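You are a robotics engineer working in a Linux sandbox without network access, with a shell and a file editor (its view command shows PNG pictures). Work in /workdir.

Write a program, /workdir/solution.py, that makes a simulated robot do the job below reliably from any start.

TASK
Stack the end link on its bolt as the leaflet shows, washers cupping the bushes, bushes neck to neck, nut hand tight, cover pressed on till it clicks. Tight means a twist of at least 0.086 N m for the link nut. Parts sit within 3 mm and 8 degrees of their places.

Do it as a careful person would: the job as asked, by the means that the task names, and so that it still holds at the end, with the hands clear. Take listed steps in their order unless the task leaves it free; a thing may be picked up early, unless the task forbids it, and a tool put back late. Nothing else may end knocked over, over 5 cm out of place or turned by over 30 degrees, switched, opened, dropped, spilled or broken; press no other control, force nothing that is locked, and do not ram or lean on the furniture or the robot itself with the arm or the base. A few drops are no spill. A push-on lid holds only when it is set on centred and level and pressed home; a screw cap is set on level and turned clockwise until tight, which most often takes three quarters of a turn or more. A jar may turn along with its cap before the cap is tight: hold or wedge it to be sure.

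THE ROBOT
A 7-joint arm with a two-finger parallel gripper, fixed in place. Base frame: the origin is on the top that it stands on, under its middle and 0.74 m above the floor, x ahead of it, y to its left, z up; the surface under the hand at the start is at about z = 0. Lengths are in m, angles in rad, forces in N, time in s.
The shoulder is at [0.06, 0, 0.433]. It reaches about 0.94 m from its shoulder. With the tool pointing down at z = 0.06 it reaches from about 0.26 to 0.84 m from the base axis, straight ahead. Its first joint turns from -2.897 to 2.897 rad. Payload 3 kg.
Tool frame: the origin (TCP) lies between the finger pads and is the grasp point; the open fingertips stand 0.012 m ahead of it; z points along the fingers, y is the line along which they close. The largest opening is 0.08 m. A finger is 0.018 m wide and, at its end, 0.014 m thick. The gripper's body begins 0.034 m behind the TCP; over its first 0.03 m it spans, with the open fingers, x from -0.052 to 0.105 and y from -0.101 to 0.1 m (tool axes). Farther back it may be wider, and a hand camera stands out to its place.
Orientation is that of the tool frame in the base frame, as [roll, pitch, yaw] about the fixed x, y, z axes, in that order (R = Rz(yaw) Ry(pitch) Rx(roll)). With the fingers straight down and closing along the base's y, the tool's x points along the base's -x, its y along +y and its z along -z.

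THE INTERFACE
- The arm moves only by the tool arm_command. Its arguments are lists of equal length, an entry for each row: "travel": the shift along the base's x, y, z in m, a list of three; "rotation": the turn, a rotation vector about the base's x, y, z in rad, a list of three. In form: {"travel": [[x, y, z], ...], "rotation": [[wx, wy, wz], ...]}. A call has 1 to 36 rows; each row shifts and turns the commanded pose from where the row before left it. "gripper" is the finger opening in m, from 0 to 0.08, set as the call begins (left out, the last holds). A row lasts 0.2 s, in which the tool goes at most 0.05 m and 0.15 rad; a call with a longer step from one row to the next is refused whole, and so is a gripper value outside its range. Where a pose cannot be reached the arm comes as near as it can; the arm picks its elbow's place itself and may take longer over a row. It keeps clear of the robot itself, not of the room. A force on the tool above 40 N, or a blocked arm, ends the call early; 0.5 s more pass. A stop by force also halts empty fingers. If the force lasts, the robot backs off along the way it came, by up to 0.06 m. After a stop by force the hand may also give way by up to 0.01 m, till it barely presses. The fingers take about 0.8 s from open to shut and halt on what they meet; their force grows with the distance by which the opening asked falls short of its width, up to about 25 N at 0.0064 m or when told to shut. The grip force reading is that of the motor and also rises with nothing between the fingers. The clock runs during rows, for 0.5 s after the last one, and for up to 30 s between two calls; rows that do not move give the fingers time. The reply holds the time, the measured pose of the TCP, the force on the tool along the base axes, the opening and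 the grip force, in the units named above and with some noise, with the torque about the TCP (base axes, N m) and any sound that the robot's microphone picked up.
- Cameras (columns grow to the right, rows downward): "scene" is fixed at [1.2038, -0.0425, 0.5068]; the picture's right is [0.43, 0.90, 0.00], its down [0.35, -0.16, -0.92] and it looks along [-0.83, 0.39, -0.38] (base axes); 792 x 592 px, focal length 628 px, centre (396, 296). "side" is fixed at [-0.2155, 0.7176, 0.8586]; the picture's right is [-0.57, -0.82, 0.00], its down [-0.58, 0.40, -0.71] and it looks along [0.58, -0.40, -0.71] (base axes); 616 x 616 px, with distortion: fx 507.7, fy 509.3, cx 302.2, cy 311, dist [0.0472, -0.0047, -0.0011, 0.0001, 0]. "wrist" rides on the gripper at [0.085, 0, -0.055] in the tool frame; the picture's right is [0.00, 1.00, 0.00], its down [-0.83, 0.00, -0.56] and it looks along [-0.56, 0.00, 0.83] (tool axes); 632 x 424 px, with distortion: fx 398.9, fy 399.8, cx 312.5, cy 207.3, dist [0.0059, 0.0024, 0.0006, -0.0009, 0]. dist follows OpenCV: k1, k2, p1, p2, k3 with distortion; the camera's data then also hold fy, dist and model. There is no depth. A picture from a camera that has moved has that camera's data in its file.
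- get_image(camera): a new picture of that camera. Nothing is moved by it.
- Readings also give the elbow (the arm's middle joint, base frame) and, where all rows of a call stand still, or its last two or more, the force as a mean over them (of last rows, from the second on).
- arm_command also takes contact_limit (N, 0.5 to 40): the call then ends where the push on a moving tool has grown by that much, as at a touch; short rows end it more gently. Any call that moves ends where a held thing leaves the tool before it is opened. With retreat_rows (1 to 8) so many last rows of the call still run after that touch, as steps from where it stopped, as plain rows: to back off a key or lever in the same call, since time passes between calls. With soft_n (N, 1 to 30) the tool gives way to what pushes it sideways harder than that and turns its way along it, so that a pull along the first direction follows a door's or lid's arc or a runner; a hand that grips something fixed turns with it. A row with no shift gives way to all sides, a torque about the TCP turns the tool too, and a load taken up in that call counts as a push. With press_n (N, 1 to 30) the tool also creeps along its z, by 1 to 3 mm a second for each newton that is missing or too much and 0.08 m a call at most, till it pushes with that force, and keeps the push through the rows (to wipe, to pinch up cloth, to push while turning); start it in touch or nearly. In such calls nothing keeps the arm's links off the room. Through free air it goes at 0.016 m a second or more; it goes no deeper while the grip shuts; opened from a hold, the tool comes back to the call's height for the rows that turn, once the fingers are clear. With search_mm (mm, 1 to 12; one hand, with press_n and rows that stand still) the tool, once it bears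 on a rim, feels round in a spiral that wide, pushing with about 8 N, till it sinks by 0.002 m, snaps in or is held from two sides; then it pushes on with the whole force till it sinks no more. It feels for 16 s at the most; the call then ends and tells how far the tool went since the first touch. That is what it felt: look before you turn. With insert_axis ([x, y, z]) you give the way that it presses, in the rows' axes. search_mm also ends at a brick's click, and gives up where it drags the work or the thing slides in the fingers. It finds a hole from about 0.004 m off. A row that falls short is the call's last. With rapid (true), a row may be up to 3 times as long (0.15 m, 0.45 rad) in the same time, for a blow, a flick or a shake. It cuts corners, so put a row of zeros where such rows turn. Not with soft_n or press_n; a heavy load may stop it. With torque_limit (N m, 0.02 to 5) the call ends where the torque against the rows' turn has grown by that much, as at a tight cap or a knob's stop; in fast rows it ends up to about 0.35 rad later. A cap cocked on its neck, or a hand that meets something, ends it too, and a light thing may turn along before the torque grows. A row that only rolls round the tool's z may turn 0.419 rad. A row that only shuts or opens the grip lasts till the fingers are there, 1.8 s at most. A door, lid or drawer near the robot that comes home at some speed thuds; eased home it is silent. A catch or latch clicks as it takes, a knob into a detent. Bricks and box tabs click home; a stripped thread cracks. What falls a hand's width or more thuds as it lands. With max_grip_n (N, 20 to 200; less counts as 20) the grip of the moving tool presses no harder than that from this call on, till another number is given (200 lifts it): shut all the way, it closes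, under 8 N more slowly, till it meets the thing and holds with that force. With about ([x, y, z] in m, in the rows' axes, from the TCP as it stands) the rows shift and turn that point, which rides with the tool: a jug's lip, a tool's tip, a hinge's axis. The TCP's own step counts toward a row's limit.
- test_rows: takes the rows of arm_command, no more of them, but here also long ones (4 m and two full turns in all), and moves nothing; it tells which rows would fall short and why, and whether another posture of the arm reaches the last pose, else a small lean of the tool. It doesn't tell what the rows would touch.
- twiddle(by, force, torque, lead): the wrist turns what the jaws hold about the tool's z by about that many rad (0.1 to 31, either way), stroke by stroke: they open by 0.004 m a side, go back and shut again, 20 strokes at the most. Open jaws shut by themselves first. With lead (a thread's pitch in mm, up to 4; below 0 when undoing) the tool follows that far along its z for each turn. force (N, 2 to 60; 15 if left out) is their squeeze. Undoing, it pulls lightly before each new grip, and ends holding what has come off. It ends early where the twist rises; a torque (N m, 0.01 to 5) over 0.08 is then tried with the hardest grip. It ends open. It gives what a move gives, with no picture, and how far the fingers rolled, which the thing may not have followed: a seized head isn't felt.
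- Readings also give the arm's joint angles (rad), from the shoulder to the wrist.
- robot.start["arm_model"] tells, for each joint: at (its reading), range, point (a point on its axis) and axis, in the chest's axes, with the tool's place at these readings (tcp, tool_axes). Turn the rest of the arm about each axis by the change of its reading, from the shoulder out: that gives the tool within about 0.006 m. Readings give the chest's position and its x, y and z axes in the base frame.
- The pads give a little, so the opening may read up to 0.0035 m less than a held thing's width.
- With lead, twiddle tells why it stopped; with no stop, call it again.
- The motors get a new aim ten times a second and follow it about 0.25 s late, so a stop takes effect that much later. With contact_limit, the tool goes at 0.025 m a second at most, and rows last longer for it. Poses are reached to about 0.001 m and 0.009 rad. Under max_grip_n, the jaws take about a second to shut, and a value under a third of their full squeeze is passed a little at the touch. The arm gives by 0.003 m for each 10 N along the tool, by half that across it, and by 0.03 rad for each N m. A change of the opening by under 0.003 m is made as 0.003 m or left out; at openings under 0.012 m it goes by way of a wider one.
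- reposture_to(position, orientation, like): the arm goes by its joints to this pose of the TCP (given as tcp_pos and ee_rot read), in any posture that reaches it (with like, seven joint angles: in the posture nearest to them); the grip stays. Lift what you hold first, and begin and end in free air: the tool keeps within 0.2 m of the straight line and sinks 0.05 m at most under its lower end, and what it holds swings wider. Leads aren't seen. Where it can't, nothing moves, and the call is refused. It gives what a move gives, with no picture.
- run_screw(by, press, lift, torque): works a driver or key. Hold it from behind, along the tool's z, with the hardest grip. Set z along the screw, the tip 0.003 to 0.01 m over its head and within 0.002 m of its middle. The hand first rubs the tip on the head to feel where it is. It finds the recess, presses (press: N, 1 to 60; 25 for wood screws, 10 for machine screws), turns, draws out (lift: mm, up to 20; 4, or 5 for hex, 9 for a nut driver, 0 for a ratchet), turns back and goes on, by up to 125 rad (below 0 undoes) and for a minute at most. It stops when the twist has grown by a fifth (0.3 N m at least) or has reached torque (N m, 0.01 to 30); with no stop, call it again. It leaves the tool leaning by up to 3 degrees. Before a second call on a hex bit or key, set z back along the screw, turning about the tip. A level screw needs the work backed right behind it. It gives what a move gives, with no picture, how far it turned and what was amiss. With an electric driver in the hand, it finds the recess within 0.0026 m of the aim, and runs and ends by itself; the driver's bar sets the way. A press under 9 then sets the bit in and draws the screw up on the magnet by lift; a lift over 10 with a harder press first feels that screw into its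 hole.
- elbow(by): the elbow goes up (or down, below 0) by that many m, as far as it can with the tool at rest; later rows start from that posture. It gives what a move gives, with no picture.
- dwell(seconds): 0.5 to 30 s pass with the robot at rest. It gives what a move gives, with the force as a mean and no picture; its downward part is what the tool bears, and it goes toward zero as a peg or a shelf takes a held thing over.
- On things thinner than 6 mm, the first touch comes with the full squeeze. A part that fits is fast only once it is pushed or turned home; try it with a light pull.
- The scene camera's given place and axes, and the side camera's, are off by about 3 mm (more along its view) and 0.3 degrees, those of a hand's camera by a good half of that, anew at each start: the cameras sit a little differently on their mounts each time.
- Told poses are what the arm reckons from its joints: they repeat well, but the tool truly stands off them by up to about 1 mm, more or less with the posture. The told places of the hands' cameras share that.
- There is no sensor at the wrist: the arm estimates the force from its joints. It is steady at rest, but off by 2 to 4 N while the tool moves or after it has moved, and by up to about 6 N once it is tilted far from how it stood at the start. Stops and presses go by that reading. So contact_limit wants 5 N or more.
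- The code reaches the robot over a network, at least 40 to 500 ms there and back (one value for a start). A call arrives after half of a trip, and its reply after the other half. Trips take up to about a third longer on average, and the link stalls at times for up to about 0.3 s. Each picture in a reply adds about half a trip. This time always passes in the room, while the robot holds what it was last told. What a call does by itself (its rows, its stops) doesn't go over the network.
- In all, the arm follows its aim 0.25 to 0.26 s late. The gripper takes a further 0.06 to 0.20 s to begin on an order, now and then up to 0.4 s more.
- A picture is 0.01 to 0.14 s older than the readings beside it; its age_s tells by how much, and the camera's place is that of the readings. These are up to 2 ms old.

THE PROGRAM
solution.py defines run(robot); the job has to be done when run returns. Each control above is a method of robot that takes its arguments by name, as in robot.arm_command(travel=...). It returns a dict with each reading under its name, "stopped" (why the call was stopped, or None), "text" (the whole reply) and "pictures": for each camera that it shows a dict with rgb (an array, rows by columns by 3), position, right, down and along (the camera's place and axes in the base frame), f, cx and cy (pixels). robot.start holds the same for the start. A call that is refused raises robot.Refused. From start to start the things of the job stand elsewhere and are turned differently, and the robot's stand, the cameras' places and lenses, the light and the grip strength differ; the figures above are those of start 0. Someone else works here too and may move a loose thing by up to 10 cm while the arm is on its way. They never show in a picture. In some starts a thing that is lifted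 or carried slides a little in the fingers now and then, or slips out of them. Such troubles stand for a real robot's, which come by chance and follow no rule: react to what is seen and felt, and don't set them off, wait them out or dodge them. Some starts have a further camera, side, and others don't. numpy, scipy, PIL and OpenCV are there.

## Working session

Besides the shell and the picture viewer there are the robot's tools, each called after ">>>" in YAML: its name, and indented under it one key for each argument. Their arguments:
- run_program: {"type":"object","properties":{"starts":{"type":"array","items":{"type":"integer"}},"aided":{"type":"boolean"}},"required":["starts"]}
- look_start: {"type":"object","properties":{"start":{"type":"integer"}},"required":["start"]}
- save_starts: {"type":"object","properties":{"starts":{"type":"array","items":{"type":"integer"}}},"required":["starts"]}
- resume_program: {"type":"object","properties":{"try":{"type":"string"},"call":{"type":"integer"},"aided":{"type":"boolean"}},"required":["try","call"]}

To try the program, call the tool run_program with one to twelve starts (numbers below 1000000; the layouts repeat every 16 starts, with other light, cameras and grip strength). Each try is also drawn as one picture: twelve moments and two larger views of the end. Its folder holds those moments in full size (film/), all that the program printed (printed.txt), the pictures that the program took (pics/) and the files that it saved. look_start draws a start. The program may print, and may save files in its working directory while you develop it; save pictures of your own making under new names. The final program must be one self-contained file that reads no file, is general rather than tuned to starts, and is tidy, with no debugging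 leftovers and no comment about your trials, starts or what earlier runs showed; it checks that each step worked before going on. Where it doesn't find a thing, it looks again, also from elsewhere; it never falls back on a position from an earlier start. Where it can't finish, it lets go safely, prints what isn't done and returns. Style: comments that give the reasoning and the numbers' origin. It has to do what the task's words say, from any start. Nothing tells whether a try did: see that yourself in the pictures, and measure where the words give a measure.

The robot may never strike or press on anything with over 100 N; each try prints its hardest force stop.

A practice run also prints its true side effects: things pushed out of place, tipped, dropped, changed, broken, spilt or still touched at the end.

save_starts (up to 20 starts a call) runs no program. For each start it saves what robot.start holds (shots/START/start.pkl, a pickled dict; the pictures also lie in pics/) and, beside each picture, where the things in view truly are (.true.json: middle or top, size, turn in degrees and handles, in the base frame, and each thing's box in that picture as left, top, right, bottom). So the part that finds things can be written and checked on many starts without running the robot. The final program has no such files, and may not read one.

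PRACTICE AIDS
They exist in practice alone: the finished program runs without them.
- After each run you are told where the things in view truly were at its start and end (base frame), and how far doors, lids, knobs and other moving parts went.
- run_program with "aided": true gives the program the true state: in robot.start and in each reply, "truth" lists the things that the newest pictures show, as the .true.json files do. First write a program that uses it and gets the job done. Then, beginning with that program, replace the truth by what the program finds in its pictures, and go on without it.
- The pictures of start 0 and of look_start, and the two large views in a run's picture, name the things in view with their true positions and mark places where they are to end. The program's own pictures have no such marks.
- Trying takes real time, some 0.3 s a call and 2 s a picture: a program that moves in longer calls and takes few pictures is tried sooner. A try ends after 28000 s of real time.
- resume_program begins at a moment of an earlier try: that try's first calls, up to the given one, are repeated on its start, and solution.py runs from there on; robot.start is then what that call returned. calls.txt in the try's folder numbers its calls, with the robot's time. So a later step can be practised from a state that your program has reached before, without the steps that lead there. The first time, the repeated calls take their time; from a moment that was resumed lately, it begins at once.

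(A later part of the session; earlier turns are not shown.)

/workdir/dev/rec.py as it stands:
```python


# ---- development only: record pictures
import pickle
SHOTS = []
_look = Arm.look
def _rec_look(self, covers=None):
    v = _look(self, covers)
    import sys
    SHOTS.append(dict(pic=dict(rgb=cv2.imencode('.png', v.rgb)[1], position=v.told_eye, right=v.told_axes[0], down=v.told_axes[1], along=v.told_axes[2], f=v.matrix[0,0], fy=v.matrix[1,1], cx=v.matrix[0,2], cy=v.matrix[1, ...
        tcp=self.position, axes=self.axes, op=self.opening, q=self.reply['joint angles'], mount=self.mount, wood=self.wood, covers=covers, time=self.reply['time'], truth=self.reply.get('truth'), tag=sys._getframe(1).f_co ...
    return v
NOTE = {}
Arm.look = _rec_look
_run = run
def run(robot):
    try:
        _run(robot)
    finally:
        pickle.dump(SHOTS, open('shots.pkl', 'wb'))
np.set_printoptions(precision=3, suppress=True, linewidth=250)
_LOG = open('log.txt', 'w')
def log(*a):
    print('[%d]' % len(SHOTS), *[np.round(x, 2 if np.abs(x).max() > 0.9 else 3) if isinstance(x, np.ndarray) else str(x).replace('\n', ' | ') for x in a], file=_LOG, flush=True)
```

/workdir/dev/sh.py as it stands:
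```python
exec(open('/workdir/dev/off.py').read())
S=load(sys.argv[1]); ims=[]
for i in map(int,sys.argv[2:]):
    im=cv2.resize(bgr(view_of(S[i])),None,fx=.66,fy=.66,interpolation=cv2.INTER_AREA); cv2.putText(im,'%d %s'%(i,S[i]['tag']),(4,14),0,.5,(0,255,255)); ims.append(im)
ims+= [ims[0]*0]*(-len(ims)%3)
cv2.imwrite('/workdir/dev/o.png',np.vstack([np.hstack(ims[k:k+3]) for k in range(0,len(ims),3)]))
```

```bash
cd /workdir; show(){ awk -v a=$2 -v b=$3 '{n=substr($1,2)+0} n>=a&&n<=b' runs/$1/log.txt | grep -E "$4" | sed 's/  */ /g' | cut -c1-${5:-130}; }; show 015_start109 160 250 "plan|look 3|gripped|put down|reply"; python3 dev/sh.py 015_start109 166 167 168 169 176 181 231 232 239
```

```text
[161] plan bush 1 [0.446 0.265 0.006] twist 1.9 lean -0.10 gap 15 [99. 87. 74. 56. 42. 35. 33.] 1076.6
[163] replan twist 1.9 lean 0.50 gap 10
[163] plan bush 1 [0.445 0.265 0.009] twist 1.9 lean 0.50 gap 10 [98. 85. 76. 72. 72. 69. 64.] 1107.7
[165] replan twist 1.9 lean 0.50 gap 12
[166] look 3 bush [446.07 264.31 10.22] [-0.095 0.065 -0.099] [ 0. 0. -1.] 0.88 1.70
[166] gripped 0.0295 23.2 [3.52 0. 6.61] level -2.64 [0.8, -0.9, 0.0]
[167] put down [0.479 0.15 0.03 ] twist 0.6 lean -1.10 level -2.64 gap 21
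[175] plan bush 1 [0.455 0.117 0.007] twist 0.8 lean 0.00 gap 65 [147. 132. 119. 110. 104. 98. 96.] 1189.2
[177] replan twist 0.8 lean 0.50 gap 100
[177] plan bush 1 [0.454 0.118 0.01 ] twist 0.8 lean 0.50 gap 100 [163. 148. 136. 126. 120. 117. 117.] 1220.9
[179] replan twist 0.8 lean 0.50 gap 100
[180] look 3 bush [454.49 117.9 9.51] [-0.036 -0.03 0.033] [-0. 0. -1.] 0.93 2.16
[180] gripped 0.0293 23.4 [ 4.63 -0. 7.61] level -2.64 [2.6, -0.7, 0.6]
[181] put down [0.563 0.11 0.03 ] twist -1.2 lean -1.10 level -2.64 gap 52
[189] plan bush 1 [0.55 0.131 0.007] twist 0.8 lean 0.00 gap 46 [180. 168. 158. 151. 145. 125. 106.] 1303.8
[191] replan twist 0.8 lean 0.50 gap 52
[191] plan bush 1 [0.549 0.132 0.009] twist 0.8 lean 0.50 gap 52 [185. 173. 163. 155. 149. 130. 111.] 1336.9
[193] replan twist 0.8 lean 0.50 gap 52
[194] look 3 bush [548.6 132.13 9.61] [ 0.045 0.114 -0.113] [-0. -0. -1.] 0.93 2.15
[194] gripped 0.0295 23.0 [4.52 0. 7.89] level -2.64 [1.9, -1.3, 0.6]
[195] put down [0.459 0.182 0.03 ] twist -0.8 lean -1.10 level -2.64 gap 23
[203] plan bush 1 [0.393 0.219 0.007] twist 0.8 lean 0.00 gap 20 [79. 64. 54. 49. 37. 29. 25.] 1414.6
[205] replan twist 0.8 lean 0.00 gap 20
[206] look 3 bush [392.14 219.4 9.25] [ 0.062 0.13 -0.253] [ 0. -0. 1.] 1.00 2.14
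[206] gripped 0.0299 23.1 [0.23 0. 5.45] level 0.00 [2.0, -0.9, 0.3]
[207] put down [0.495 0.402 0.015] twist 2.6 lean 0.00 level 0.00 gap 29
[215] plan nut 1 [0.592 0.371 0.001] twist 0.5 lean 0.00 gap 31 [201. 190. 181. 160. 139. 118. 98.] 1511.1
[217] replan twist 0.5 lean 0.00 gap 31
[218] look 3 nut [589.43 370.27 5.83] [ 0.147 0.06 -0.161] [0. 0. 1.] 1.00 2.04
[218] gripped 0.0164 22.8 [0.18 0. 9.77] level -0.00 [0.3, 0.5, -1.1]
[219] reply 1560.6 [553.2 363.4 251.5] thud None [0.1, -0.4, -1.1] 0.0504
[226] plan nut 1 [0.643 0.352 0.002] twist -0.3 lean 0.00 gap 12 [223. 201. 179. 157. 135. 113. 91.] 1585.5
[228] replan twist -0.3 lean 0.50 gap 11
[228] plan nut 1 [0.641 0.352 0.004] twist -0.3 lean 0.50 gap 11 [158. 142. 129. 118. 110. 105. 93.] 1615.6
[230] replan twist -0.3 lean 0.50 gap 12
[231] look 3 nut [640.08 351.28 5.67] [-0.429 -0.147 0.403] [ 0. 0. -1.] 0.97 1.68
[231] reply 1649.9 [640.4 351.4 15.1] None stopped in row 12: the force on the tool changed by as much as was asked; the commanded
[231] gripped 0.0196 23.1 [ 4.83 -0. 8.11] level -2.64 [1.3, -0.8, 0.8]
[232] put down [0.471 0.182 0.03 ] twist -1.8 lean -1.10 level -2.64 gap 31
[240] plan nut 1 [0.469 0.208 0.004] twist 0.9 lean -0.10 gap 19 [109. 88. 69. 52. 40. 34. 31.] 1703.1
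[242] replan twist 0.6 lean 0.50 gap 26
[242] plan nut 1 [0.466 0.209 0.006] twist 0.6 lean 0.50 gap 26 [108. 90. 73. 57. 43. 35. 35.] 1730.6
[244] replan twist 0.6 lean 0.50 gap 26
[245] look 3 nut [466.11 208.84 5.58] [-0.168 -0.28 0.299] [-0. 0. -1.] 0.99 1.75
[245] reply 1760.4 [466.7 208. 15.2] None stopped in row 10: the force on the tool changed by as much as was asked; the commanded 
[245] gripped 0.0194 22.6 [4.27 0. 8.64] level -2.64 [2.0, -1.4, 1.2]
[246] put down [0.471 0.182 0.03 ] twist -1.8 lean -1.10 level -2.64 gap 31
```

View /workdir/dev/o.png

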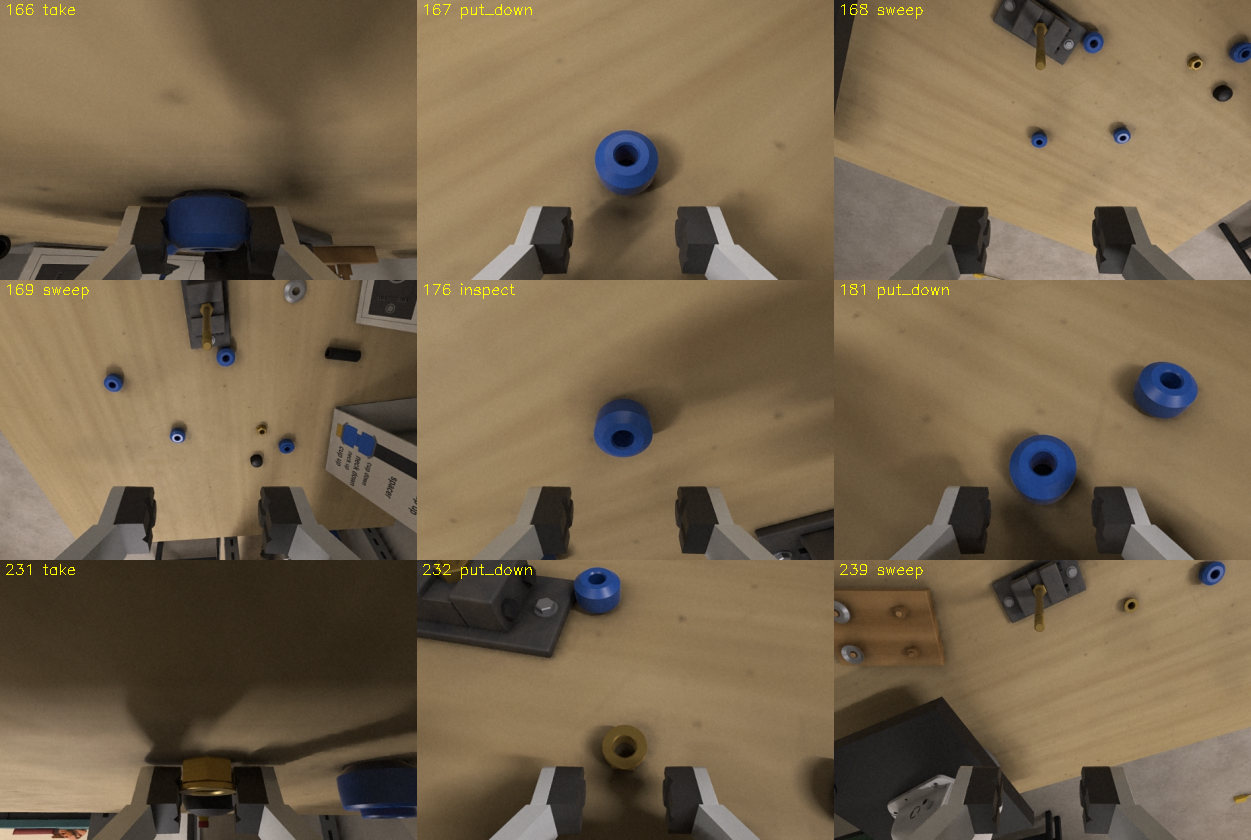

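```bash
cd /workdir; ls; ls dev; wc -l dev/src/*; cat dev/build.sh
```

```text
__pycache__
dev
pics
runs
shots
solution.py
start0
b1.py
base.py
benches.pkl
build.sh
cam.py
e1.py
e2.py
e3.py
e4.py
e5.py
e6.py
e7.py
e8.py
e9.py
hook_drop.py
hook_recover.py
inst.py
lg.py
m.png
m2.png
m32.png
m40.png
mos.py
o.png
off.py
rec.py
rs.py
sc0.png
sc1.png
sc2.png
sc3.png
sh.py
src
src_v1
src_v2
sub.py
t1.py
t10.py
t11.py
t12.py
t13.py
t14.py
t15.py
t16.py
t17.py
t18.py
t19.py
t2.py
t20.py
t21.py
t22.py
t23.py
t24.py
t3.py
t4.py
t5.py
t6.py
t7.py
t8.py
t9.py
tru.py
  133 dev/src/10_view.py
  175 dev/src/20_fit.py
  109 dev/src/30_find.py
  179 dev/src/35_parts.py
  147 dev/src/40_arm.py
  308 dev/src/50_plan.py
  480 dev/src/60_job.py
 1531 total
#!/bin/bash
cd /workdir
if [ "$1" = final ]; then cat dev/src/*.py | grep -v '#D$' > solution.py; else cat dev/src/*.py $1 dev/rec.py > solution.py; fi
python3 -m py_compile solution.py
```

```bash
cd /workdir; cat dev/src/10_view.py dev/src/20_fit.py
```

```text
"""Stack a sway bar end link on its bolt, tighten the nut and press the cover on."""
import cv2
import numpy as np
from scipy.optimize import least_squares
from scipy.spatial.transform import Rotation

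MM = 0.001
UP = np.array([0.0, 0.0, 1.0])
SHOULDER = np.array([0.06, 0.0, 0.433])

# Sizes of the kit, measured in wrist pictures and by touch.
BOLT_TOP, BOLT_RADIUS, BOLT_HEAD = 0.1785, 4.75 * MM, 0.034
BOARD_TOP, BOARD_HALF = 0.018, np.array([0.085, 0.06])
SHEET_LEAN, SHEET_HEIGHT = 0.47, 0.265   # the leaflets are 0.297 m sheets that reach 0.265 m high


def unit(v):
    return v / np.linalg.norm(v, axis=-1, keepdims=True)


def heading(angle):
    """Level unit vector(s) at this angle from the base's x."""
    return np.stack([np.cos(angle), np.sin(angle), np.zeros_like(angle, float)], -1)


def at_height(place, z):
    return np.array([place[0], place[1], z])


def turn(vector):
    return Rotation.from_rotvec(vector).as_matrix()


def grid(*axes):
    """All combinations of the values on the axes, one to a row."""
    return np.stack(np.meshgrid(*axes, indexing="ij"), -1).reshape(-1, len(axes))


def ramp(value, low, high):
    return np.clip((value - low) / (high - low), 0, 1)


def sample(image, pixels):
    """Bilinear values of an image at pixel places given in an array of any shape; bytes count as 0 to 1."""
    flat = np.asarray(pixels, np.float32).reshape(-1, 2)
    padded = np.zeros((-(-len(flat) // 1024) * 1024, 2), np.float32)   # remap takes no long rows
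    padded[:len(flat)] = flat
    out = cv2.remap(image, padded.reshape(-1, 1024, 2), None, cv2.INTER_LINEAR,
                    borderMode=cv2.BORDER_REPLICATE) / (255 if image.dtype == np.uint8 else 1)
    return out.reshape(len(padded), -1)[:len(flat)].reshape(np.shape(pixels)[:-1] + image.shape[2:])


# ---------------------------------------------------------------- pictures

class View:
    """A wrist picture with its camera."""

    def __init__(self, picture, covers):
        """covers are the sets of points whose hulls hide the scene: the fingers and what they hold."""
        self.rgb = picture["rgb"]
        self.told_eye = np.array(picture["position"], float)
        self.told_axes = Rotation.from_matrix([picture[k] for k in ("right", "down", "along")]).as_matrix()
        self.matrix = np.array([[picture["f"], 0, picture["cx"]],
                                [0, picture.get("fy", picture["f"]), picture["cy"]], [0, 0, 1.0]])
        self.dist = np.array(picture.get("dist", np.zeros(5)), float)
        self.smooth = cv2.GaussianBlur(self.rgb.astype(np.float32), (0, 0), 0.8)
        self.correct(np.zeros(6))
        covered = np.pad(np.zeros(np.subtract(self.rgb.shape[:2], 2), np.uint8), 1, constant_values=255)
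        for points in covers:
            cv2.fillConvexPoly(covered, cv2.convexHull(self.project(points).astype(np.int32)), 255)
        self.open = ~cv2.dilate(covered, np.ones((5, 5), np.uint8))

    def correct(self, mount):
        """Apply the mount's error: a shift and a turn, in the camera's own axes."""
        self.eye = self.told_eye + mount[:3] @ self.told_axes
        self.axes = turn(mount[3:]) @ self.told_axes

    def project(self, points):
        local = (np.asarray(points) - self.eye) @ self.axes.T
        depth = np.maximum(local[..., 2], 0.01)
        x, y = np.clip(local[..., 0] / depth, -3, 3), np.clip(local[..., 1] / depth, -3, 3)
        k1, k2, p1, p2, k3 = self.dist
        r2 = x * x + y * y
        gain = 1 + r2 * (k1 + r2 * (k2 + r2 * k3))
        bent = np.stack([x * gain + 2 * p1 * x * y + p2 * (r2 + 2 * x * x),
                         y * gain + p1 * (r2 + 2 * y * y) + 2 * p2 * x * y], -1)
        return bent * np.diag(self.matrix)[:2] + self.matrix[:2, 2]

    def rays(self, pixels):
        flat = cv2.undistortPoints(np.array(pixels, float).reshape(-1, 1, 2), self.matrix, self.dist)[:, 0]
        return unit(np.c_[flat, np.ones(len(flat))] @ self.axes)

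    def on_level(self, pixels, z):
        """Where the rays of these pixels come down to the height z (far away if they never do)."""
        rays = self.rays(pixels)
        return self.eye + rays * ((z - self.eye[2]) / np.minimum(rays[:, 2:], -0.01))

    def shows(self, pixels):
        return sample(self.open, pixels) > 0.5

    def colours(self):
        """Light, red and yellow. Log ratios don't change with brightness, and a colour cast only shifts them."""
        red, green, blue = cv2.split(np.log(self.smooth + 4))
        return (red + green + blue) / 3, red - green, green - blue

    def classify(self, wood):
        """Soft masks of the materials, from their colours against that of the table's wood.

        Against the wood, yellow is about -0.9 on the bushes, -0.3 on steel and paper, up to +0.1 in
        shadows and +0.2 to +0.4 on brass; the washer board is as yellow as dull brass, but 0.12
        redder. The black parts are at least 0.6 darker than what lies round them, and over 1.3 where
        they mirror the wood; a hard shadow has the wood's colour too, but is 1.2 darker at most.
        """
        light, red, yellow = self.colours()
        red, yellow = red - wood[0], yellow - wood[1]
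        around = cv2.morphologyEx(light, cv2.MORPH_CLOSE, np.ones((91, 91), np.uint8))
        blue, brassiness = ramp(-yellow, 0.42, 0.62), yellow - np.maximum(red, 0)
        masks = {
            "blue": blue,
            "black": ramp(around - light - 0.5 * ramp(yellow, -0.2, -0.05), 0.45, 0.85) * (1 - blue),
            "brass": ramp(brassiness, 0.06, 0.16),
            "brassiness": ramp(brassiness, -0.5, 0.5),
            "steel": ramp(-yellow, 0.06, 0.18) * (1 - blue),
            "wood": ramp(yellow, -0.16, -0.08),
            "board": ramp(red, 0.05, 0.1) * ramp(yellow, 0, 0.06),
        }
        self.masks = {name: np.uint8(255 * mask + 0.5) for name, mask in masks.items()}   # bytes spare memory


def wood_colour(views):
    """The table fills most of what is yellowish in the pictures (grey is near 0, wood near 0.25)."""
    colours = np.concatenate([np.dstack(view.colours()[1:])[view.open > 0][::13].copy() for view in views])
    return np.median(colours[colours[:, 1] > 0.5 * np.percentile(colours[:, 1], 85)], axis=0)


# ---------------------------------------------------------------- shapes and their fit to pictures

class Shape:
    """A part that is round about its own z axis, with its origin half way up.

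    profile is its half section: corners (radius, z) in mm, out along the foot and back along the top.
    Above the height hexagon its outside has six flats, and radius is half the width across them.
    width is the opening that holding it reads, grip how far along its axis the TCP takes it.
    handicap makes up for a top whose creases are fainter than those of the foot.
    """

    def __init__(self, name, material, profile, width=0.0, grip=0.0, hexagon=np.inf, hidden_below=-1.0, handicap=0.0):
        self.name, self.material, self.width, self.grip, self.handicap = name, material, width, grip, handicap
        profile = np.array(profile, float)
        self.radius, self.height = MM * profile.max(0)
        self.span = np.hypot(2 * self.radius, self.height)
        self.hexagon, self.hidden_below = MM * hexagon - self.height / 2, MM * hidden_below - self.height / 2
        # A hexagon repeats after 60 degrees; three first guesses at its spin leave it 10 degrees off at most.
        self.spins = [turn(angle * UP) for angle in ((0, 0.35, 0.7) if hexagon < np.inf else (0,))]
        rings = MM * (profile[:, :1, None] * heading(np.arange(48) * np.pi / 24) + profile[:, 1:, None] * UP)
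        rings -= self.height / 2 * UP
        rings[..., :2] /= self.flattening(rings)[..., None]
        self.corners = rings.reshape(-1, 3)
        # Where the profile bends by 25 degrees or more, the shading breaks and a crease shows.
        sides = unit(np.roll(profile, -1, 0) - profile)
        sharp = (np.sum(sides * np.roll(sides, 1, 0), 1) < 0.9) & (profile[:, 0] > 0)
        self.ring_points = rings[sharp, 1::2].reshape(-1, 3)
        self.ring_tangents = unit(np.roll(rings, -1, 1) - np.roll(rings, 1, 1) + 1e-12)[sharp, 1::2].reshape(-1, 3)
        # The section, mirrored and with a margin, as a map of depths with 10 cells to the mm.
        solid = np.zeros((int(1e4 * self.height) + 40, 400), np.uint8)
        cv2.fillPoly(solid, [np.int32(np.round(10 * profile * [side, 1] + [200, 20])) for side in (-1, 1)], 1)
        self.depths = 0.1 * MM * (cv2.distanceTransform(solid, cv2.DIST_L2, 3) - cv2.distanceTransform(1 - solid, cv2.DIST_L2, 3))

    def flattening(self, points):
        """The factor that brings points of the hexagon onto its inner circle; 1 elsewhere and in the bore."""
        angle = np.arctan2(points[..., 1], points[..., 0]) % (np.pi / 3) - np.pi / 6
        return np.where((points[..., 2] > self.hexagon) & (np.hypot(points[..., 0], points[..., 1]) > 6.5 * MM), np.cos(angle), 1)

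    def depth(self, points):
        """How far inside the material these points are."""
        radius = np.hypot(points[..., 0], points[..., 1]) * self.flattening(points)
        return sample(self.depths, 1e4 * np.stack([radius, points[..., 2] + self.height / 2], -1) + [200, 20])

    def outline(self, view, position, axes, count=60):
        """Points spread evenly round the hull that the view has of it, and the hull's direction there."""
        pixels = view.project(position + self.corners @ axes.T)
        loop = cv2.convexHull(pixels.astype(np.float32), returnPoints=False)[:, 0]
        loop = np.r_[loop, loop[0]]
        length = np.r_[0, np.cumsum(np.linalg.norm(np.diff(pixels[loop], axis=0), axis=1) + 1e-6)]
        marks = np.interp(np.arange(count) * length[-1] / count, length, np.arange(len(loop)))
        first, second = self.corners[loop[marks.astype(int)]], self.corners[loop[marks.astype(int) + 1]]
        return first + (marks % 1)[:, None] * (second - first), unit(second - first + 1e-9)

    def creases(self, view, position, axes):
        """The points of its creases that its own body doesn't hide, and their directions."""
        toward = unit((view.eye - position) @ axes - self.ring_points)
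        steps = MM * np.r_[0.5, 1, 1.5, 2:10, 10:40:2]
        clear = self.depth(self.ring_points[:, None] + steps[:, None] * toward[:, None]).max(1) < 0.15 * MM
        return self.ring_points[clear], self.ring_tangents[clear]


class Edges:
    """A shape's edge points, each with the likeliest edge of the picture within reach pixels."""

    def __init__(self, view, shape, position, axes, reach, creases=True):
        points, tangents = shape.outline(view, position, axes)
        count = len(points)
        if creases:
            points, tangents = np.concatenate([(points, tangents), shape.creases(view, position, axes)], 1)
        pixels = view.project(position + points @ axes.T)
        along = unit(view.project(position + (points + 0.1 * MM * tangents) @ axes.T) - pixels + 1e-9)
        normals, outer = np.c_[along[:, 1], -along[:, 0]], np.arange(len(points)) < count   # outward, as the hull runs anticlockwise
        # The hull isn't an edge where it bridges a hollow, and a crease next to the hull is lost in it.
        inward = np.sum((pixels[:count] - pixels[:, None]) * normals[:count], 2).min(1)
        keep = np.where(outer, shape.depth(points) > -0.25 * MM, inward > 2) & (points[:, 2] > shape.hidden_below)
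        self.view, self.hull = view, pixels[:count]
        self.points, self.outer, self.normals, pixels = points[keep], outer[keep], normals[keep], pixels[keep]

        offsets = np.arange(-reach - 2.5, reach + 2.51, 0.5)
        lines = pixels[:, None] + offsets[:, None] * self.normals[:, None]
        colour, mask = sample(view.smooth, lines), sample(view.masks[shape.material], lines)
        step = np.linalg.norm(colour[:, 6:-2] - colour[:, 2:-6], axis=2)    # change over 2 px
        leaves = np.clip(mask[:, :-8] - mask[:, 8:], 0, 1)                  # the material ends here
        worth = np.sqrt(step) * np.where(self.outer[:, None], 0.3 + leaves, 1) * np.exp(-0.5 * (offsets[4:-4] / reach) ** 2)
        before, middle, after = step[:, :-2], step[:, 1:-1], step[:, 2:]
        worth = worth[:, 1:-1] * ((middle >= before) & (middle > after))
        peak = np.arange(len(pixels)), np.argmax(worth, 1)
        fine = 0.25 * (after - before)[peak] / np.maximum((2 * middle - before - after)[peak], 1e-6)
        self.found = pixels + self.normals * (offsets[5:-5][peak[1]] + np.clip(fine, -0.5, 0.5))[:, None]
        self.seen = view.shows(pixels)
        # The grain makes steps of up to about 3 grey levels.
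        self.strength = self.seen * (worth[peak] > 0) * ramp(middle[peak], 2, 12)

    def errors(self, position, axes, bias):
        """In pixels; bias is how much wider than life the outline shows."""
        return np.sum((self.view.project(position + self.points @ axes.T) - self.found) * self.normals, 1) + bias * self.outer

    def likeness(self, position, axes):
        """Within the outline, the correlation of the picture's steps with nearness to the shape's edges."""
        middle, spacing = self.hull.mean(0), np.ptp(self.hull, axis=0).max() / 20
        spots = (middle + (self.hull[::2] - middle) * np.linspace(0.1, 0.92, 30)[:, None, None]).reshape(-1, 2)
        spots = spots[self.view.shows(spots)]
        if len(spots) < 100 or not len(self.points):
            return 0.0
        steps = [sample(self.view.smooth, spots + d) - sample(self.view.smooth, spots - d) for d in np.eye(2)]
        off = spots[:, None] - self.view.project(position + self.points @ axes.T)
        across, along = np.sum(off * self.normals, 2), np.sum(off * self.normals[:, ::-1] * [1, -1], 2)
        near = np.exp(-0.5 * ((across / 1.3) ** 2 + (along / spacing) ** 4).min(1))
        return np.nan_to_num(np.corrcoef(near, np.sum(np.square(steps), (0, 2)) ** 0.25)[0, 1])


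class Fit:
    """The pose of a shape that suits the edges in some views best.

    spread holds how far the guess may be off: three shifts and three turns, along the columns of
    frame and about pivot. With mount_spread the error of the camera's mount is fitted too. score is
    the share of the shape's outline that the pictures bear out. merit adds that of its creases and
    the likeness within; it is about 2 for the true pose, and 0.3 or more less for the part upside down.
    """

    def __init__(self, views, shape, position, spread, axes=np.eye(3), frame=np.eye(3), pivot=None,
                 reaches=(10, 5, 3, 2), mount_spread=None):
        sigma = np.r_[spread, 0.3, np.zeros(6) if mount_spread is None else mount_spread]
        free = np.eye(13)[sigma > 0]
        self.shape, pivot = shape, position if pivot is None else pivot

        def take(x):
            x = x * sigma
            rotation = turn(frame @ x[3:6])
            self.position, self.axes = pivot + frame @ x[:3] + rotation @ (position - pivot), rotation @ axes
            self.bias, self.mount = x[6], x[7:]
            if mount_spread is not None:
                for view in views:
                    view.correct(self.mount)

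        def errors(x):
            take(x)
            return np.concatenate([e.errors(self.position, self.axes, self.bias) for e in edges])

        x = np.zeros(13)
        for reach in reaches:
            take(x)
            # Creases lie close together, so they are matched only once the outline sits.
            edges = [Edges(view, shape, self.position, self.axes, reach, creases=reach <= 3) for view in views]
            strength = np.concatenate([e.strength for e in edges])
            slopes = (np.array([errors(x + 1e-3 * d) for d in free]) - errors(x)) / 1e-3
            for _ in range(4):
                # Neighbouring points err together, so each counts as if it were 1.2 px uncertain.
                misfit = errors(x)
                weighted = slopes * strength / (1 + (misfit / (0.3 * reach)) ** 2) / 1.2 ** 2
                x -= np.linalg.solve(weighted @ slopes.T + np.eye(len(free)), weighted @ misfit + free @ x) @ free
        borne_out = strength * np.exp(-0.5 * (errors(x) / 0.6) ** 2)
        seen, outer = np.concatenate([(e.seen, e.outer) for e in edges], 1)
        self.score = borne_out[outer].sum() / max(seen[outer].sum(), 20)
        facing = [self.axes[:, 2] @ unit(view.eye - self.position) for view in views]
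        self.merit = (self.score + borne_out[~outer].sum() / max(seen[~outer].sum(), 10) + shape.handicap * np.mean(facing)
                      + np.mean([e.likeness(self.position, self.axes) for e in edges]))
        self.edges = edges  #D


# The kit's sections, fitted to close wrist pictures. The washer is drawn cup up, the bush neck up.
BOLT = Shape("bolt", "brass", [(0, 0), (4.3, 0), (4.75, 125), (4.75, 176), (3.75, 178.5), (0, 178.5)], hidden_below=50)
TIP = Shape("tip", "brass", [(0, 0), (4.75, 0), (4.75, 7.5), (3.75, 10), (0, 10)], hidden_below=0.5)
WASHER = Shape("washer", "steel", [(5.5, 0), (11, 0), (15.95, 3.5), (15.95, 5.5), (11, 2), (5.5, 2)], 0.0306, 1.75 * MM)
BUSH = Shape("bush", "blue", [(5.4, 1), (6.2, 0), (10.3, 0), (14.9, 3.85), (14.9, 15), (13.9, 16), (8.95, 16), (8.95, 18.3),
                              (8.4, 19), (6.2, 19), (5.4, 18)], 0.0294, handicap=0.15)
SPACER = Shape("spacer", "black", [(5.5, 0), (8.8, 0), (9.4, 0.6), (9.4, 49.4), (8.8, 50), (5.5, 50)], 0.0189, 15 * MM)
NUT = Shape("nut", "brass", [(5.15, 0), (10.4, 0), (10.4, 1.6), (8.5, 2.7), (8.5, 10), (7.5, 11), (5.15, 11)], 0.0166, MM, 2.5)
COVER = Shape("cover", "black", [(10.5, 0), (12.7, 0), (12.7, 11.3), (10.9, 15), (6, 16.8), (0, 17.4), (0, 15), (10.5, 11)], 0.025)

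# The leaflet's order: each part, whether its axis points up or down (0: either), and the height of its seat.
STACK = [(WASHER, 1, 0.034), (BUSH, 1, 0.036), (BUSH, -1, 0.055), (WASHER, -1, 0.0705), (SPACER, 0, 0.076),
         (WASHER, 1, 0.126), (BUSH, 1, 0.128), (BUSH, -1, 0.147), (WASHER, -1, 0.1625), (NUT, 1, 0.168), (COVER, 1, 0.170)]
```

```bash
cd /workdir; cat dev/src/30_find.py dev/src/35_parts.py
```

```text
# ---------------------------------------------------------------- the bolt

def shaft_scores(view, places, lowest=0.045):
    """For each place, the share of an upright shaft there that is brass between duller flanks."""
    heights = np.linspace(lowest, BOLT_TOP - 0.003, 14)
    axis = np.c_[places, np.zeros(len(places))][:, None] + heights[:, None] * UP
    side = 2.2 * BOLT_RADIUS * unit(np.cross(axis - view.eye, UP) + 1e-9)
    pixels = view.project(axis)
    middle, left, right = (sample(view.masks["brassiness"], view.project(axis + k * side)) - 0.5 for k in (0, -1, 1))
    good = ramp(np.minimum(middle, middle - np.maximum(left, right)), 0.03, 0.12)
    return (good * view.shows(pixels)).mean(1)


def find_bolt(views):
    """The place where at least two views agree on an upright brass shaft, or None."""
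    guesses = []
    for view in views:
        rows, columns = np.nonzero((view.masks["brass"] & view.open) > 230)
        pixels = np.c_[columns, rows][::len(rows) // 1500 + 1]
        if len(pixels):
            places = view.on_level(pixels, 0.11)[:, :2]   # as if each were half way up the shaft
            guesses.extend(places[np.argsort(-shaft_scores(view, places))[:40]])
    if not guesses:
        return None
    places = np.array(guesses)
    for step in (3 * MM, 1 * MM, None):
        scores = np.array([shaft_scores(view, places) for view in views])
        best = np.argmax(scores.sum(0))
        if step:
            places = places[best] + step * grid(range(-6, 7), range(-6, 7))
    return places[best] if np.sum(scores[:, best] > 0.45) >= 2 and scores[:, best].max() > 0.7 else None


def vice_angle(views, bolt):
    """The direction of the vice's 0.12 by 0.064 m foot plate: where its two ends hide the wood."""
    angles = np.radians(np.arange(0, 180, 1.5))
    ends = grid([-0.058, -0.05, -0.04, 0.04, 0.05, 0.058], [-0.031, -0.025, -0.012, 0.012, 0.025, 0.031])
    points = (at_height(bolt, 0.01) + ends[:, :1, None] * heading(angles)
              + ends[:, 1:, None] * heading(angles + np.pi / 2))
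    wood = 0
    for view in views:
        pixels = view.project(points)
        wood = wood + np.where(view.shows(pixels), sample(view.masks["wood"], pixels), 0.5).sum(0)
    return angles[np.argmin(wood)]


# ---------------------------------------------------------------- the leaflets

def printed_points(views):
    """Points in space from SIFT features that two views share."""
    sift = cv2.SIFT_create(1200, contrastThreshold=0.03)
    features = []
    for view in views:
        grey = cv2.normalize(cv2.cvtColor(view.rgb, cv2.COLOR_RGB2GRAY), None, 0, 255, cv2.NORM_MINMAX)
        mask = view.open * (cv2.blur(view.masks["wood"], (9, 9)) < 75)
        keys, descriptors = sift.detectAndCompute(grey, mask)
        if len(keys) > 5:
            features.append((view.eye, view.rays([k.pt for k in keys]), descriptors))
    points = [np.zeros((0, 3))]
    for i, (eye_a, rays_a, words_a) in enumerate(features):
        for eye_b, rays_b, words_b in features[:i]:
            pairs = np.array([(m.queryIdx, m.trainIdx) for m, n in cv2.BFMatcher().knnMatch(words_a, words_b, k=2)
                              if m.distance < 0.8 * n.distance], int).reshape(-1, 2)
            a, b, base = rays_a[pairs[:, 0]], rays_b[pairs[:, 1]], eye_b - eye_a
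            cos = np.sum(a * b, 1)
            sin2 = np.maximum(1 - cos ** 2, 1e-9)
            along_a, along_b = (a @ base - cos * (b @ base)) / sin2, (cos * (a @ base) - b @ base) / sin2
            on_a, on_b = eye_a + a * along_a[:, None], eye_b + b * along_b[:, None]
            # The rays have to meet, in front of both cameras, and at 6 degrees or more to tell the depth.
            good = (np.linalg.norm(on_a - on_b, axis=1) < 3 * MM) & (sin2 > 0.01) & (np.minimum(along_a, along_b) > 0.08)
            points.append((on_a + on_b)[good] / 2)
    return np.concatenate(points)


def find_sheets(views, bolt):
    """The leaflets, each as the two ends of its foot line and the level direction it leans back in."""
    points = printed_points(views)
    distance = np.linalg.norm(points[:, :2] - bolt[:2], axis=1)
    points = points[(points[:, 2] > 0.015) & (points[:, 2] < 0.27) & (distance > 0.08) & (distance < 0.8)
                    & (np.linalg.norm(points[:, :2] - SHOULDER[:2], axis=1) > 0.2)]
    points = points[np.unique(np.round(points / (4 * MM)), axis=0, return_index=True)[1]]
    sheets, backs = [], heading(np.radians(np.arange(0, 360, 1.0)))
    while len(points) >= 15 and len(sheets) < 4:
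        # Vote for the direction and the distance of the foot line; a sheet leans away from the bolt.
        feet = (points - at_height(bolt, 0)) @ backs.T - points[:, 2:] * np.tan(SHEET_LEAN)
        distances = np.arange(0.08, 0.7, 2 * MM)
        votes = np.array([np.sum(np.abs(feet - d) < 4 * MM, 0) for d in distances])
        row, column = np.unravel_index(np.argmax(votes), votes.shape)
        back, across = backs[column], np.cross(UP, backs[column])
        off, places = np.abs(feet[:, column] - distances[row]), points @ across
        # The print has no gap of 0.05 m within a sheet; keep the longest run.
        line = np.sort(places[off < 5 * MM])
        run = max(np.split(line, np.nonzero(np.diff(line) > 0.05)[0] + 1), key=len)
        if len(run) < 15:
            break
        within = (places > run[0] - 0.03) & (places < run[-1] + 0.03)
        # Where any view sees wood through the plane, there is no sheet; that gives its true ends.
        marks = np.arange(run[0] - 0.12, run[-1] + 0.12, 2 * MM)
        feet = back * (distances[row] + bolt @ back) + np.outer(marks, across)
        patch = feet[:, None] + np.outer([0.012, 0.025, 0.04, 0.06], UP + back * np.tan(SHEET_LEAN))
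        wood = [sample(view.masks["wood"] & view.open, view.project(patch)).mean(1) for view in views]
        solid = np.nonzero(np.max(wood, 0) < 0.6)[0]
        solid = feet[max(np.split(solid, np.nonzero(np.diff(solid) > 15)[0] + 1), key=len)]
        if len(solid) > 40:   # 0.08 m, half the narrow leaflet
            sheets.append((solid[0], solid[-1], back))
        points = points[~(within & (off < 0.03))]
    return sheets


# ---------------------------------------------------------------- the board and the loose parts

CELL = 4 * MM
PEG_MIDDLE = 0.0313   # a washer's middle on its peg, to within 2 mm either way up
FLIP = np.diag([1.0, -1, -1])
# First guesses for a fallen part: on either face, aslant and on its side, 30 to 45 degrees apart.
ANY_WAY = [turn(tilt * heading(2 * np.pi * k / count)) for tilt, count in
           ((0, 1), (0.6, 8), (np.pi / 2, 12), (np.pi - 0.6, 8), (np.pi, 1)) for k in range(count)]


def overhead(views, bolt, z, material):
    """A map of the level z within 0.52 m of the bolt: its points, and the share of the material seen at each."""
    cells = np.arange(-130, 131) * CELL
    points = (at_height(bolt, z) + grid(cells, cells, [0])).reshape(len(cells), -1, 3)
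    total, count = 0, 0.01
    for view in views:
        pixels = view.project(points)
        shown = view.shows(pixels)
        total, count = total + shown * sample(view.masks[material], pixels), count + shown
    return points, np.float32(total / count)


def find_board(views, bolt):
    """The middle and the axes of the washer board: the reddest 0.17 by 0.12 m patch of wood."""
    points, red = overhead(views, bolt, BOARD_TOP, "board")
    near, angles = grid(*[np.arange(-31, 32) * CELL] * 2, [0]), np.radians(np.arange(0, 180, 3))
    sums = []
    for angle in angles:
        beyond = np.max(np.abs(near @ turn(angle * UP))[:, :2] - BOARD_HALF, 1)
        kernel = np.where(beyond < 0, 1.0, -1.0 * (beyond < 0.02))
        sums.append(cv2.filter2D(red, -1, kernel.reshape(63, 63), borderType=cv2.BORDER_CONSTANT))
    best, row, column = np.unravel_index(np.argmax(sums), np.shape(sums))
    return points[row, column], turn(angles[best] * UP)


def on_board(board, place):
    middle, axes = board
    return np.all(np.abs((place - middle) @ axes)[:2] < BOARD_HALF)


def likely_places(views, bolt, material, z, size):
    """Where the views agree on a patch of the material of about this radius at the height z, the best first."""
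    points, share = overhead(views, bolt, z, material)
    distance = np.linalg.norm(grid(*[np.arange(-12, 13) * CELL] * 2), axis=1).reshape(25, 25)
    disc, ring = distance < 0.8 * size, np.abs(distance - 1.3 * size - CELL) < CELL
    contrast = cv2.filter2D(share, -1, disc / disc.sum() - ring / ring.sum())
    peaks = (contrast == cv2.dilate(contrast, np.ones((5, 5)))) & (contrast > 0.2)
    peaks &= np.linalg.norm(points[..., :2] - bolt[:2], axis=2) > 0.02
    return points[peaks][np.argsort(-contrast[peaks])]


def shares(view, shape, position, axes):
    """The shape's material inside its outline and just outside, and wood inside and farther out.

    None if the view doesn't show the place.
    """
    if not view.shows(view.project(position)):
        return None
    rim = view.project(position + shape.outline(view, position, axes, 24)[0] @ axes.T)
    if view.shows(rim).mean() < 0.7:
        return None
    out = rim - rim.mean(0)
    out = unit(out) * np.linalg.norm(out, axis=1).min()
    inside, own, wood = [rim - 0.2 * out, rim - 0.45 * out], view.masks[shape.material], view.masks["wood"]
    return (sample(own, inside).mean(), sample(own, rim + 0.35 * out).mean(),
            sample(wood, inside).mean(), sample(wood, rim + 0.7 * out).mean())


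def blob_score(view, shape, position, axes):
    """How well the shape's material fills its outline and ends there, with wood round it (0 to 1, or None)."""
    found = shares(view, shape, position, axes)
    return found and max(found[0] - found[1], 0) * ramp(found[3], 0.15, 0.5)


def swing(start, end):
    """The shortest turn that takes one direction to another."""
    axis = np.cross(start, end)
    return turn(axis * np.arctan2(np.linalg.norm(axis), start @ end) / max(np.linalg.norm(axis), 1e-9))


class Part:
    """A loose part as it was last seen: its middle, its axes, its blob's score and its fit's merit."""

    def __init__(self, shape, position, axes=np.eye(3)):
        self.shape, self.position, self.axes = shape, position, axes
        self.score, self.merit, self.inspected, self.bad_routes = 0.0, 0.0, False, []

    @property
    def trust(self):
        return self.score + 0.5 * self.merit

    @property
    def trusted(self):
        """Real parts come to 1.35 or more; shadows and the vice's corners to 1.1 at most."""
        return self.trust > 1.25

    @property
    def upright(self):
        return abs(self.axes[2, 2]) > 0.9999

    @property
    def floor(self):
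        """The height of what it lies on or over: the board, the vice's plate or the table."""
        lowest = self.position[2] + np.min(self.shape.corners @ self.axes[2])
        return next((z for z in (BOARD_TOP, 0.01) if z < lowest + 0.004), 0.0)

    @property
    def grip_point(self):
        """The spacer's ends are alike: it is taken at the upper one, or in the middle when it lies."""
        return self.position + self.shape.grip * self.axes[:, 2] * (self.axes[2, 2] if self.shape is SPACER else 1)

    def hides(self, other, view):
        """Whether the other part is only this one, seen again along the same ray."""
        aside = np.linalg.norm(np.cross(self.position - view.eye, unit(other.position - view.eye)))
        return other.shape.material == self.shape.material and aside < self.shape.span / 2

    def top(self, way):
        """The direction of the end that has to come out on top."""
        return self.axes[:, 2] * (way or np.copysign(1, self.axes[2, 2]))

    def measure(self, views, spread, reaches, any_way=False):
        """Fit it as it lies and upside down, or lying in any way, and keep the best."""
        def merit(fit):
            return fit.merit - 0.15 * (abs(fit.axes[2, 2]) < 0.99)   # what the freedom to tilt gains by itself

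        tilt = 0.15 if any_way or not self.upright else 0.0
        best = max((Fit(views, self.shape, self.position, np.r_[spread * np.ones(3), tilt, tilt, 0.2 * (self.shape is NUT)],
                        axes @ spin, frame=axes, reaches=reaches)
                    for axes in [self.axes, self.axes @ FLIP] + (ANY_WAY if any_way else []) for spin in self.shape.spins), key=merit)
        self.position, self.axes, self.merit = best.position, best.axes, merit(best)
        if abs(self.axes[2, 2]) > 0.99:   # within 8 degrees of upright, it stands on its face
            self.axes = swing(self.top(0), UP) @ self.axes

    def rate(self, views):
        """Other things hide a part in some views, so the worse half of them is left out."""
        scores = [blob_score(view, self.shape, self.position, self.axes) for view in views]
        scores = sorted((score for score in scores if score is not None), reverse=True)
        self.score = np.mean((scores + [0, 0])[:max(len(scores) // 2, min(len(views), 2))])

    def is_gone(self, view):
        """Whether the view shows bare wood in its place."""
        found = shares(view, self.shape, self.position, self.axes)
        return found is not None and found[0] < 0.15 and found[2] > 0.8


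def part_at(views, shape, place, any_way=False):
    """The part that the six nearest views show at about this place; its score is 0 if there is none."""
    part = Part(shape, place)
    scores = [max(blob_score(view, shape, place, axes) or 0 for axes in (ANY_WAY[::3] if any_way else [part.axes])) for view in views]
    showing = sorted((view for view, score in zip(views, scores) if score > 0.1), key=lambda view: np.linalg.norm(view.eye - place))
    if max(scores) > 0.3:
        # One view can't tell the depth; a standing part then keeps the height that it should have.
        part.measure(showing[:6], 4 * MM * np.array([1, 1, any_way or len(showing) > 1]), (12, 6, 3, 2), any_way)
        part.rate(views)
    return part


def find_parts(views, bolt, board, fallen=None):
    """All that looks like a part as it is laid out, or like a part of the shape fallen in any pose."""
    found = []
    for shape in (WASHER, BUSH, SPACER, NUT, COVER):
        z = PEG_MIDDLE if shape is WASHER else shape.height / 2
        found += [part_at(views, shape, place) for place in likely_places(views, bolt, shape.material, z, shape.radius)
                  if on_board(board, place) == (shape is WASHER)]
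    if fallen:
        tried = []
        for z in (0.009, 0.009 + BOARD_TOP):
            for place in likely_places(views, bolt, fallen.material, z, fallen.span / 2):
                if (z < BOARD_TOP or on_board(board, place)) and all(np.linalg.norm(place - other) > 0.01 for other in tried):
                    found.append(part_at(views, fallen, place, any_way=True))
                    tried += [place, found[-1].position]
    parts = []
    for part in sorted(found, key=lambda part: -part.trust):
        loose = part.position[2] < 0.05 and np.linalg.norm(part.position[:2] - bolt[:2]) > 0.025
        if loose and part.score > 0.4 and all(np.linalg.norm(part.position - other.position) > 0.015 for other in parts):
            parts.append(part)
    return parts
```

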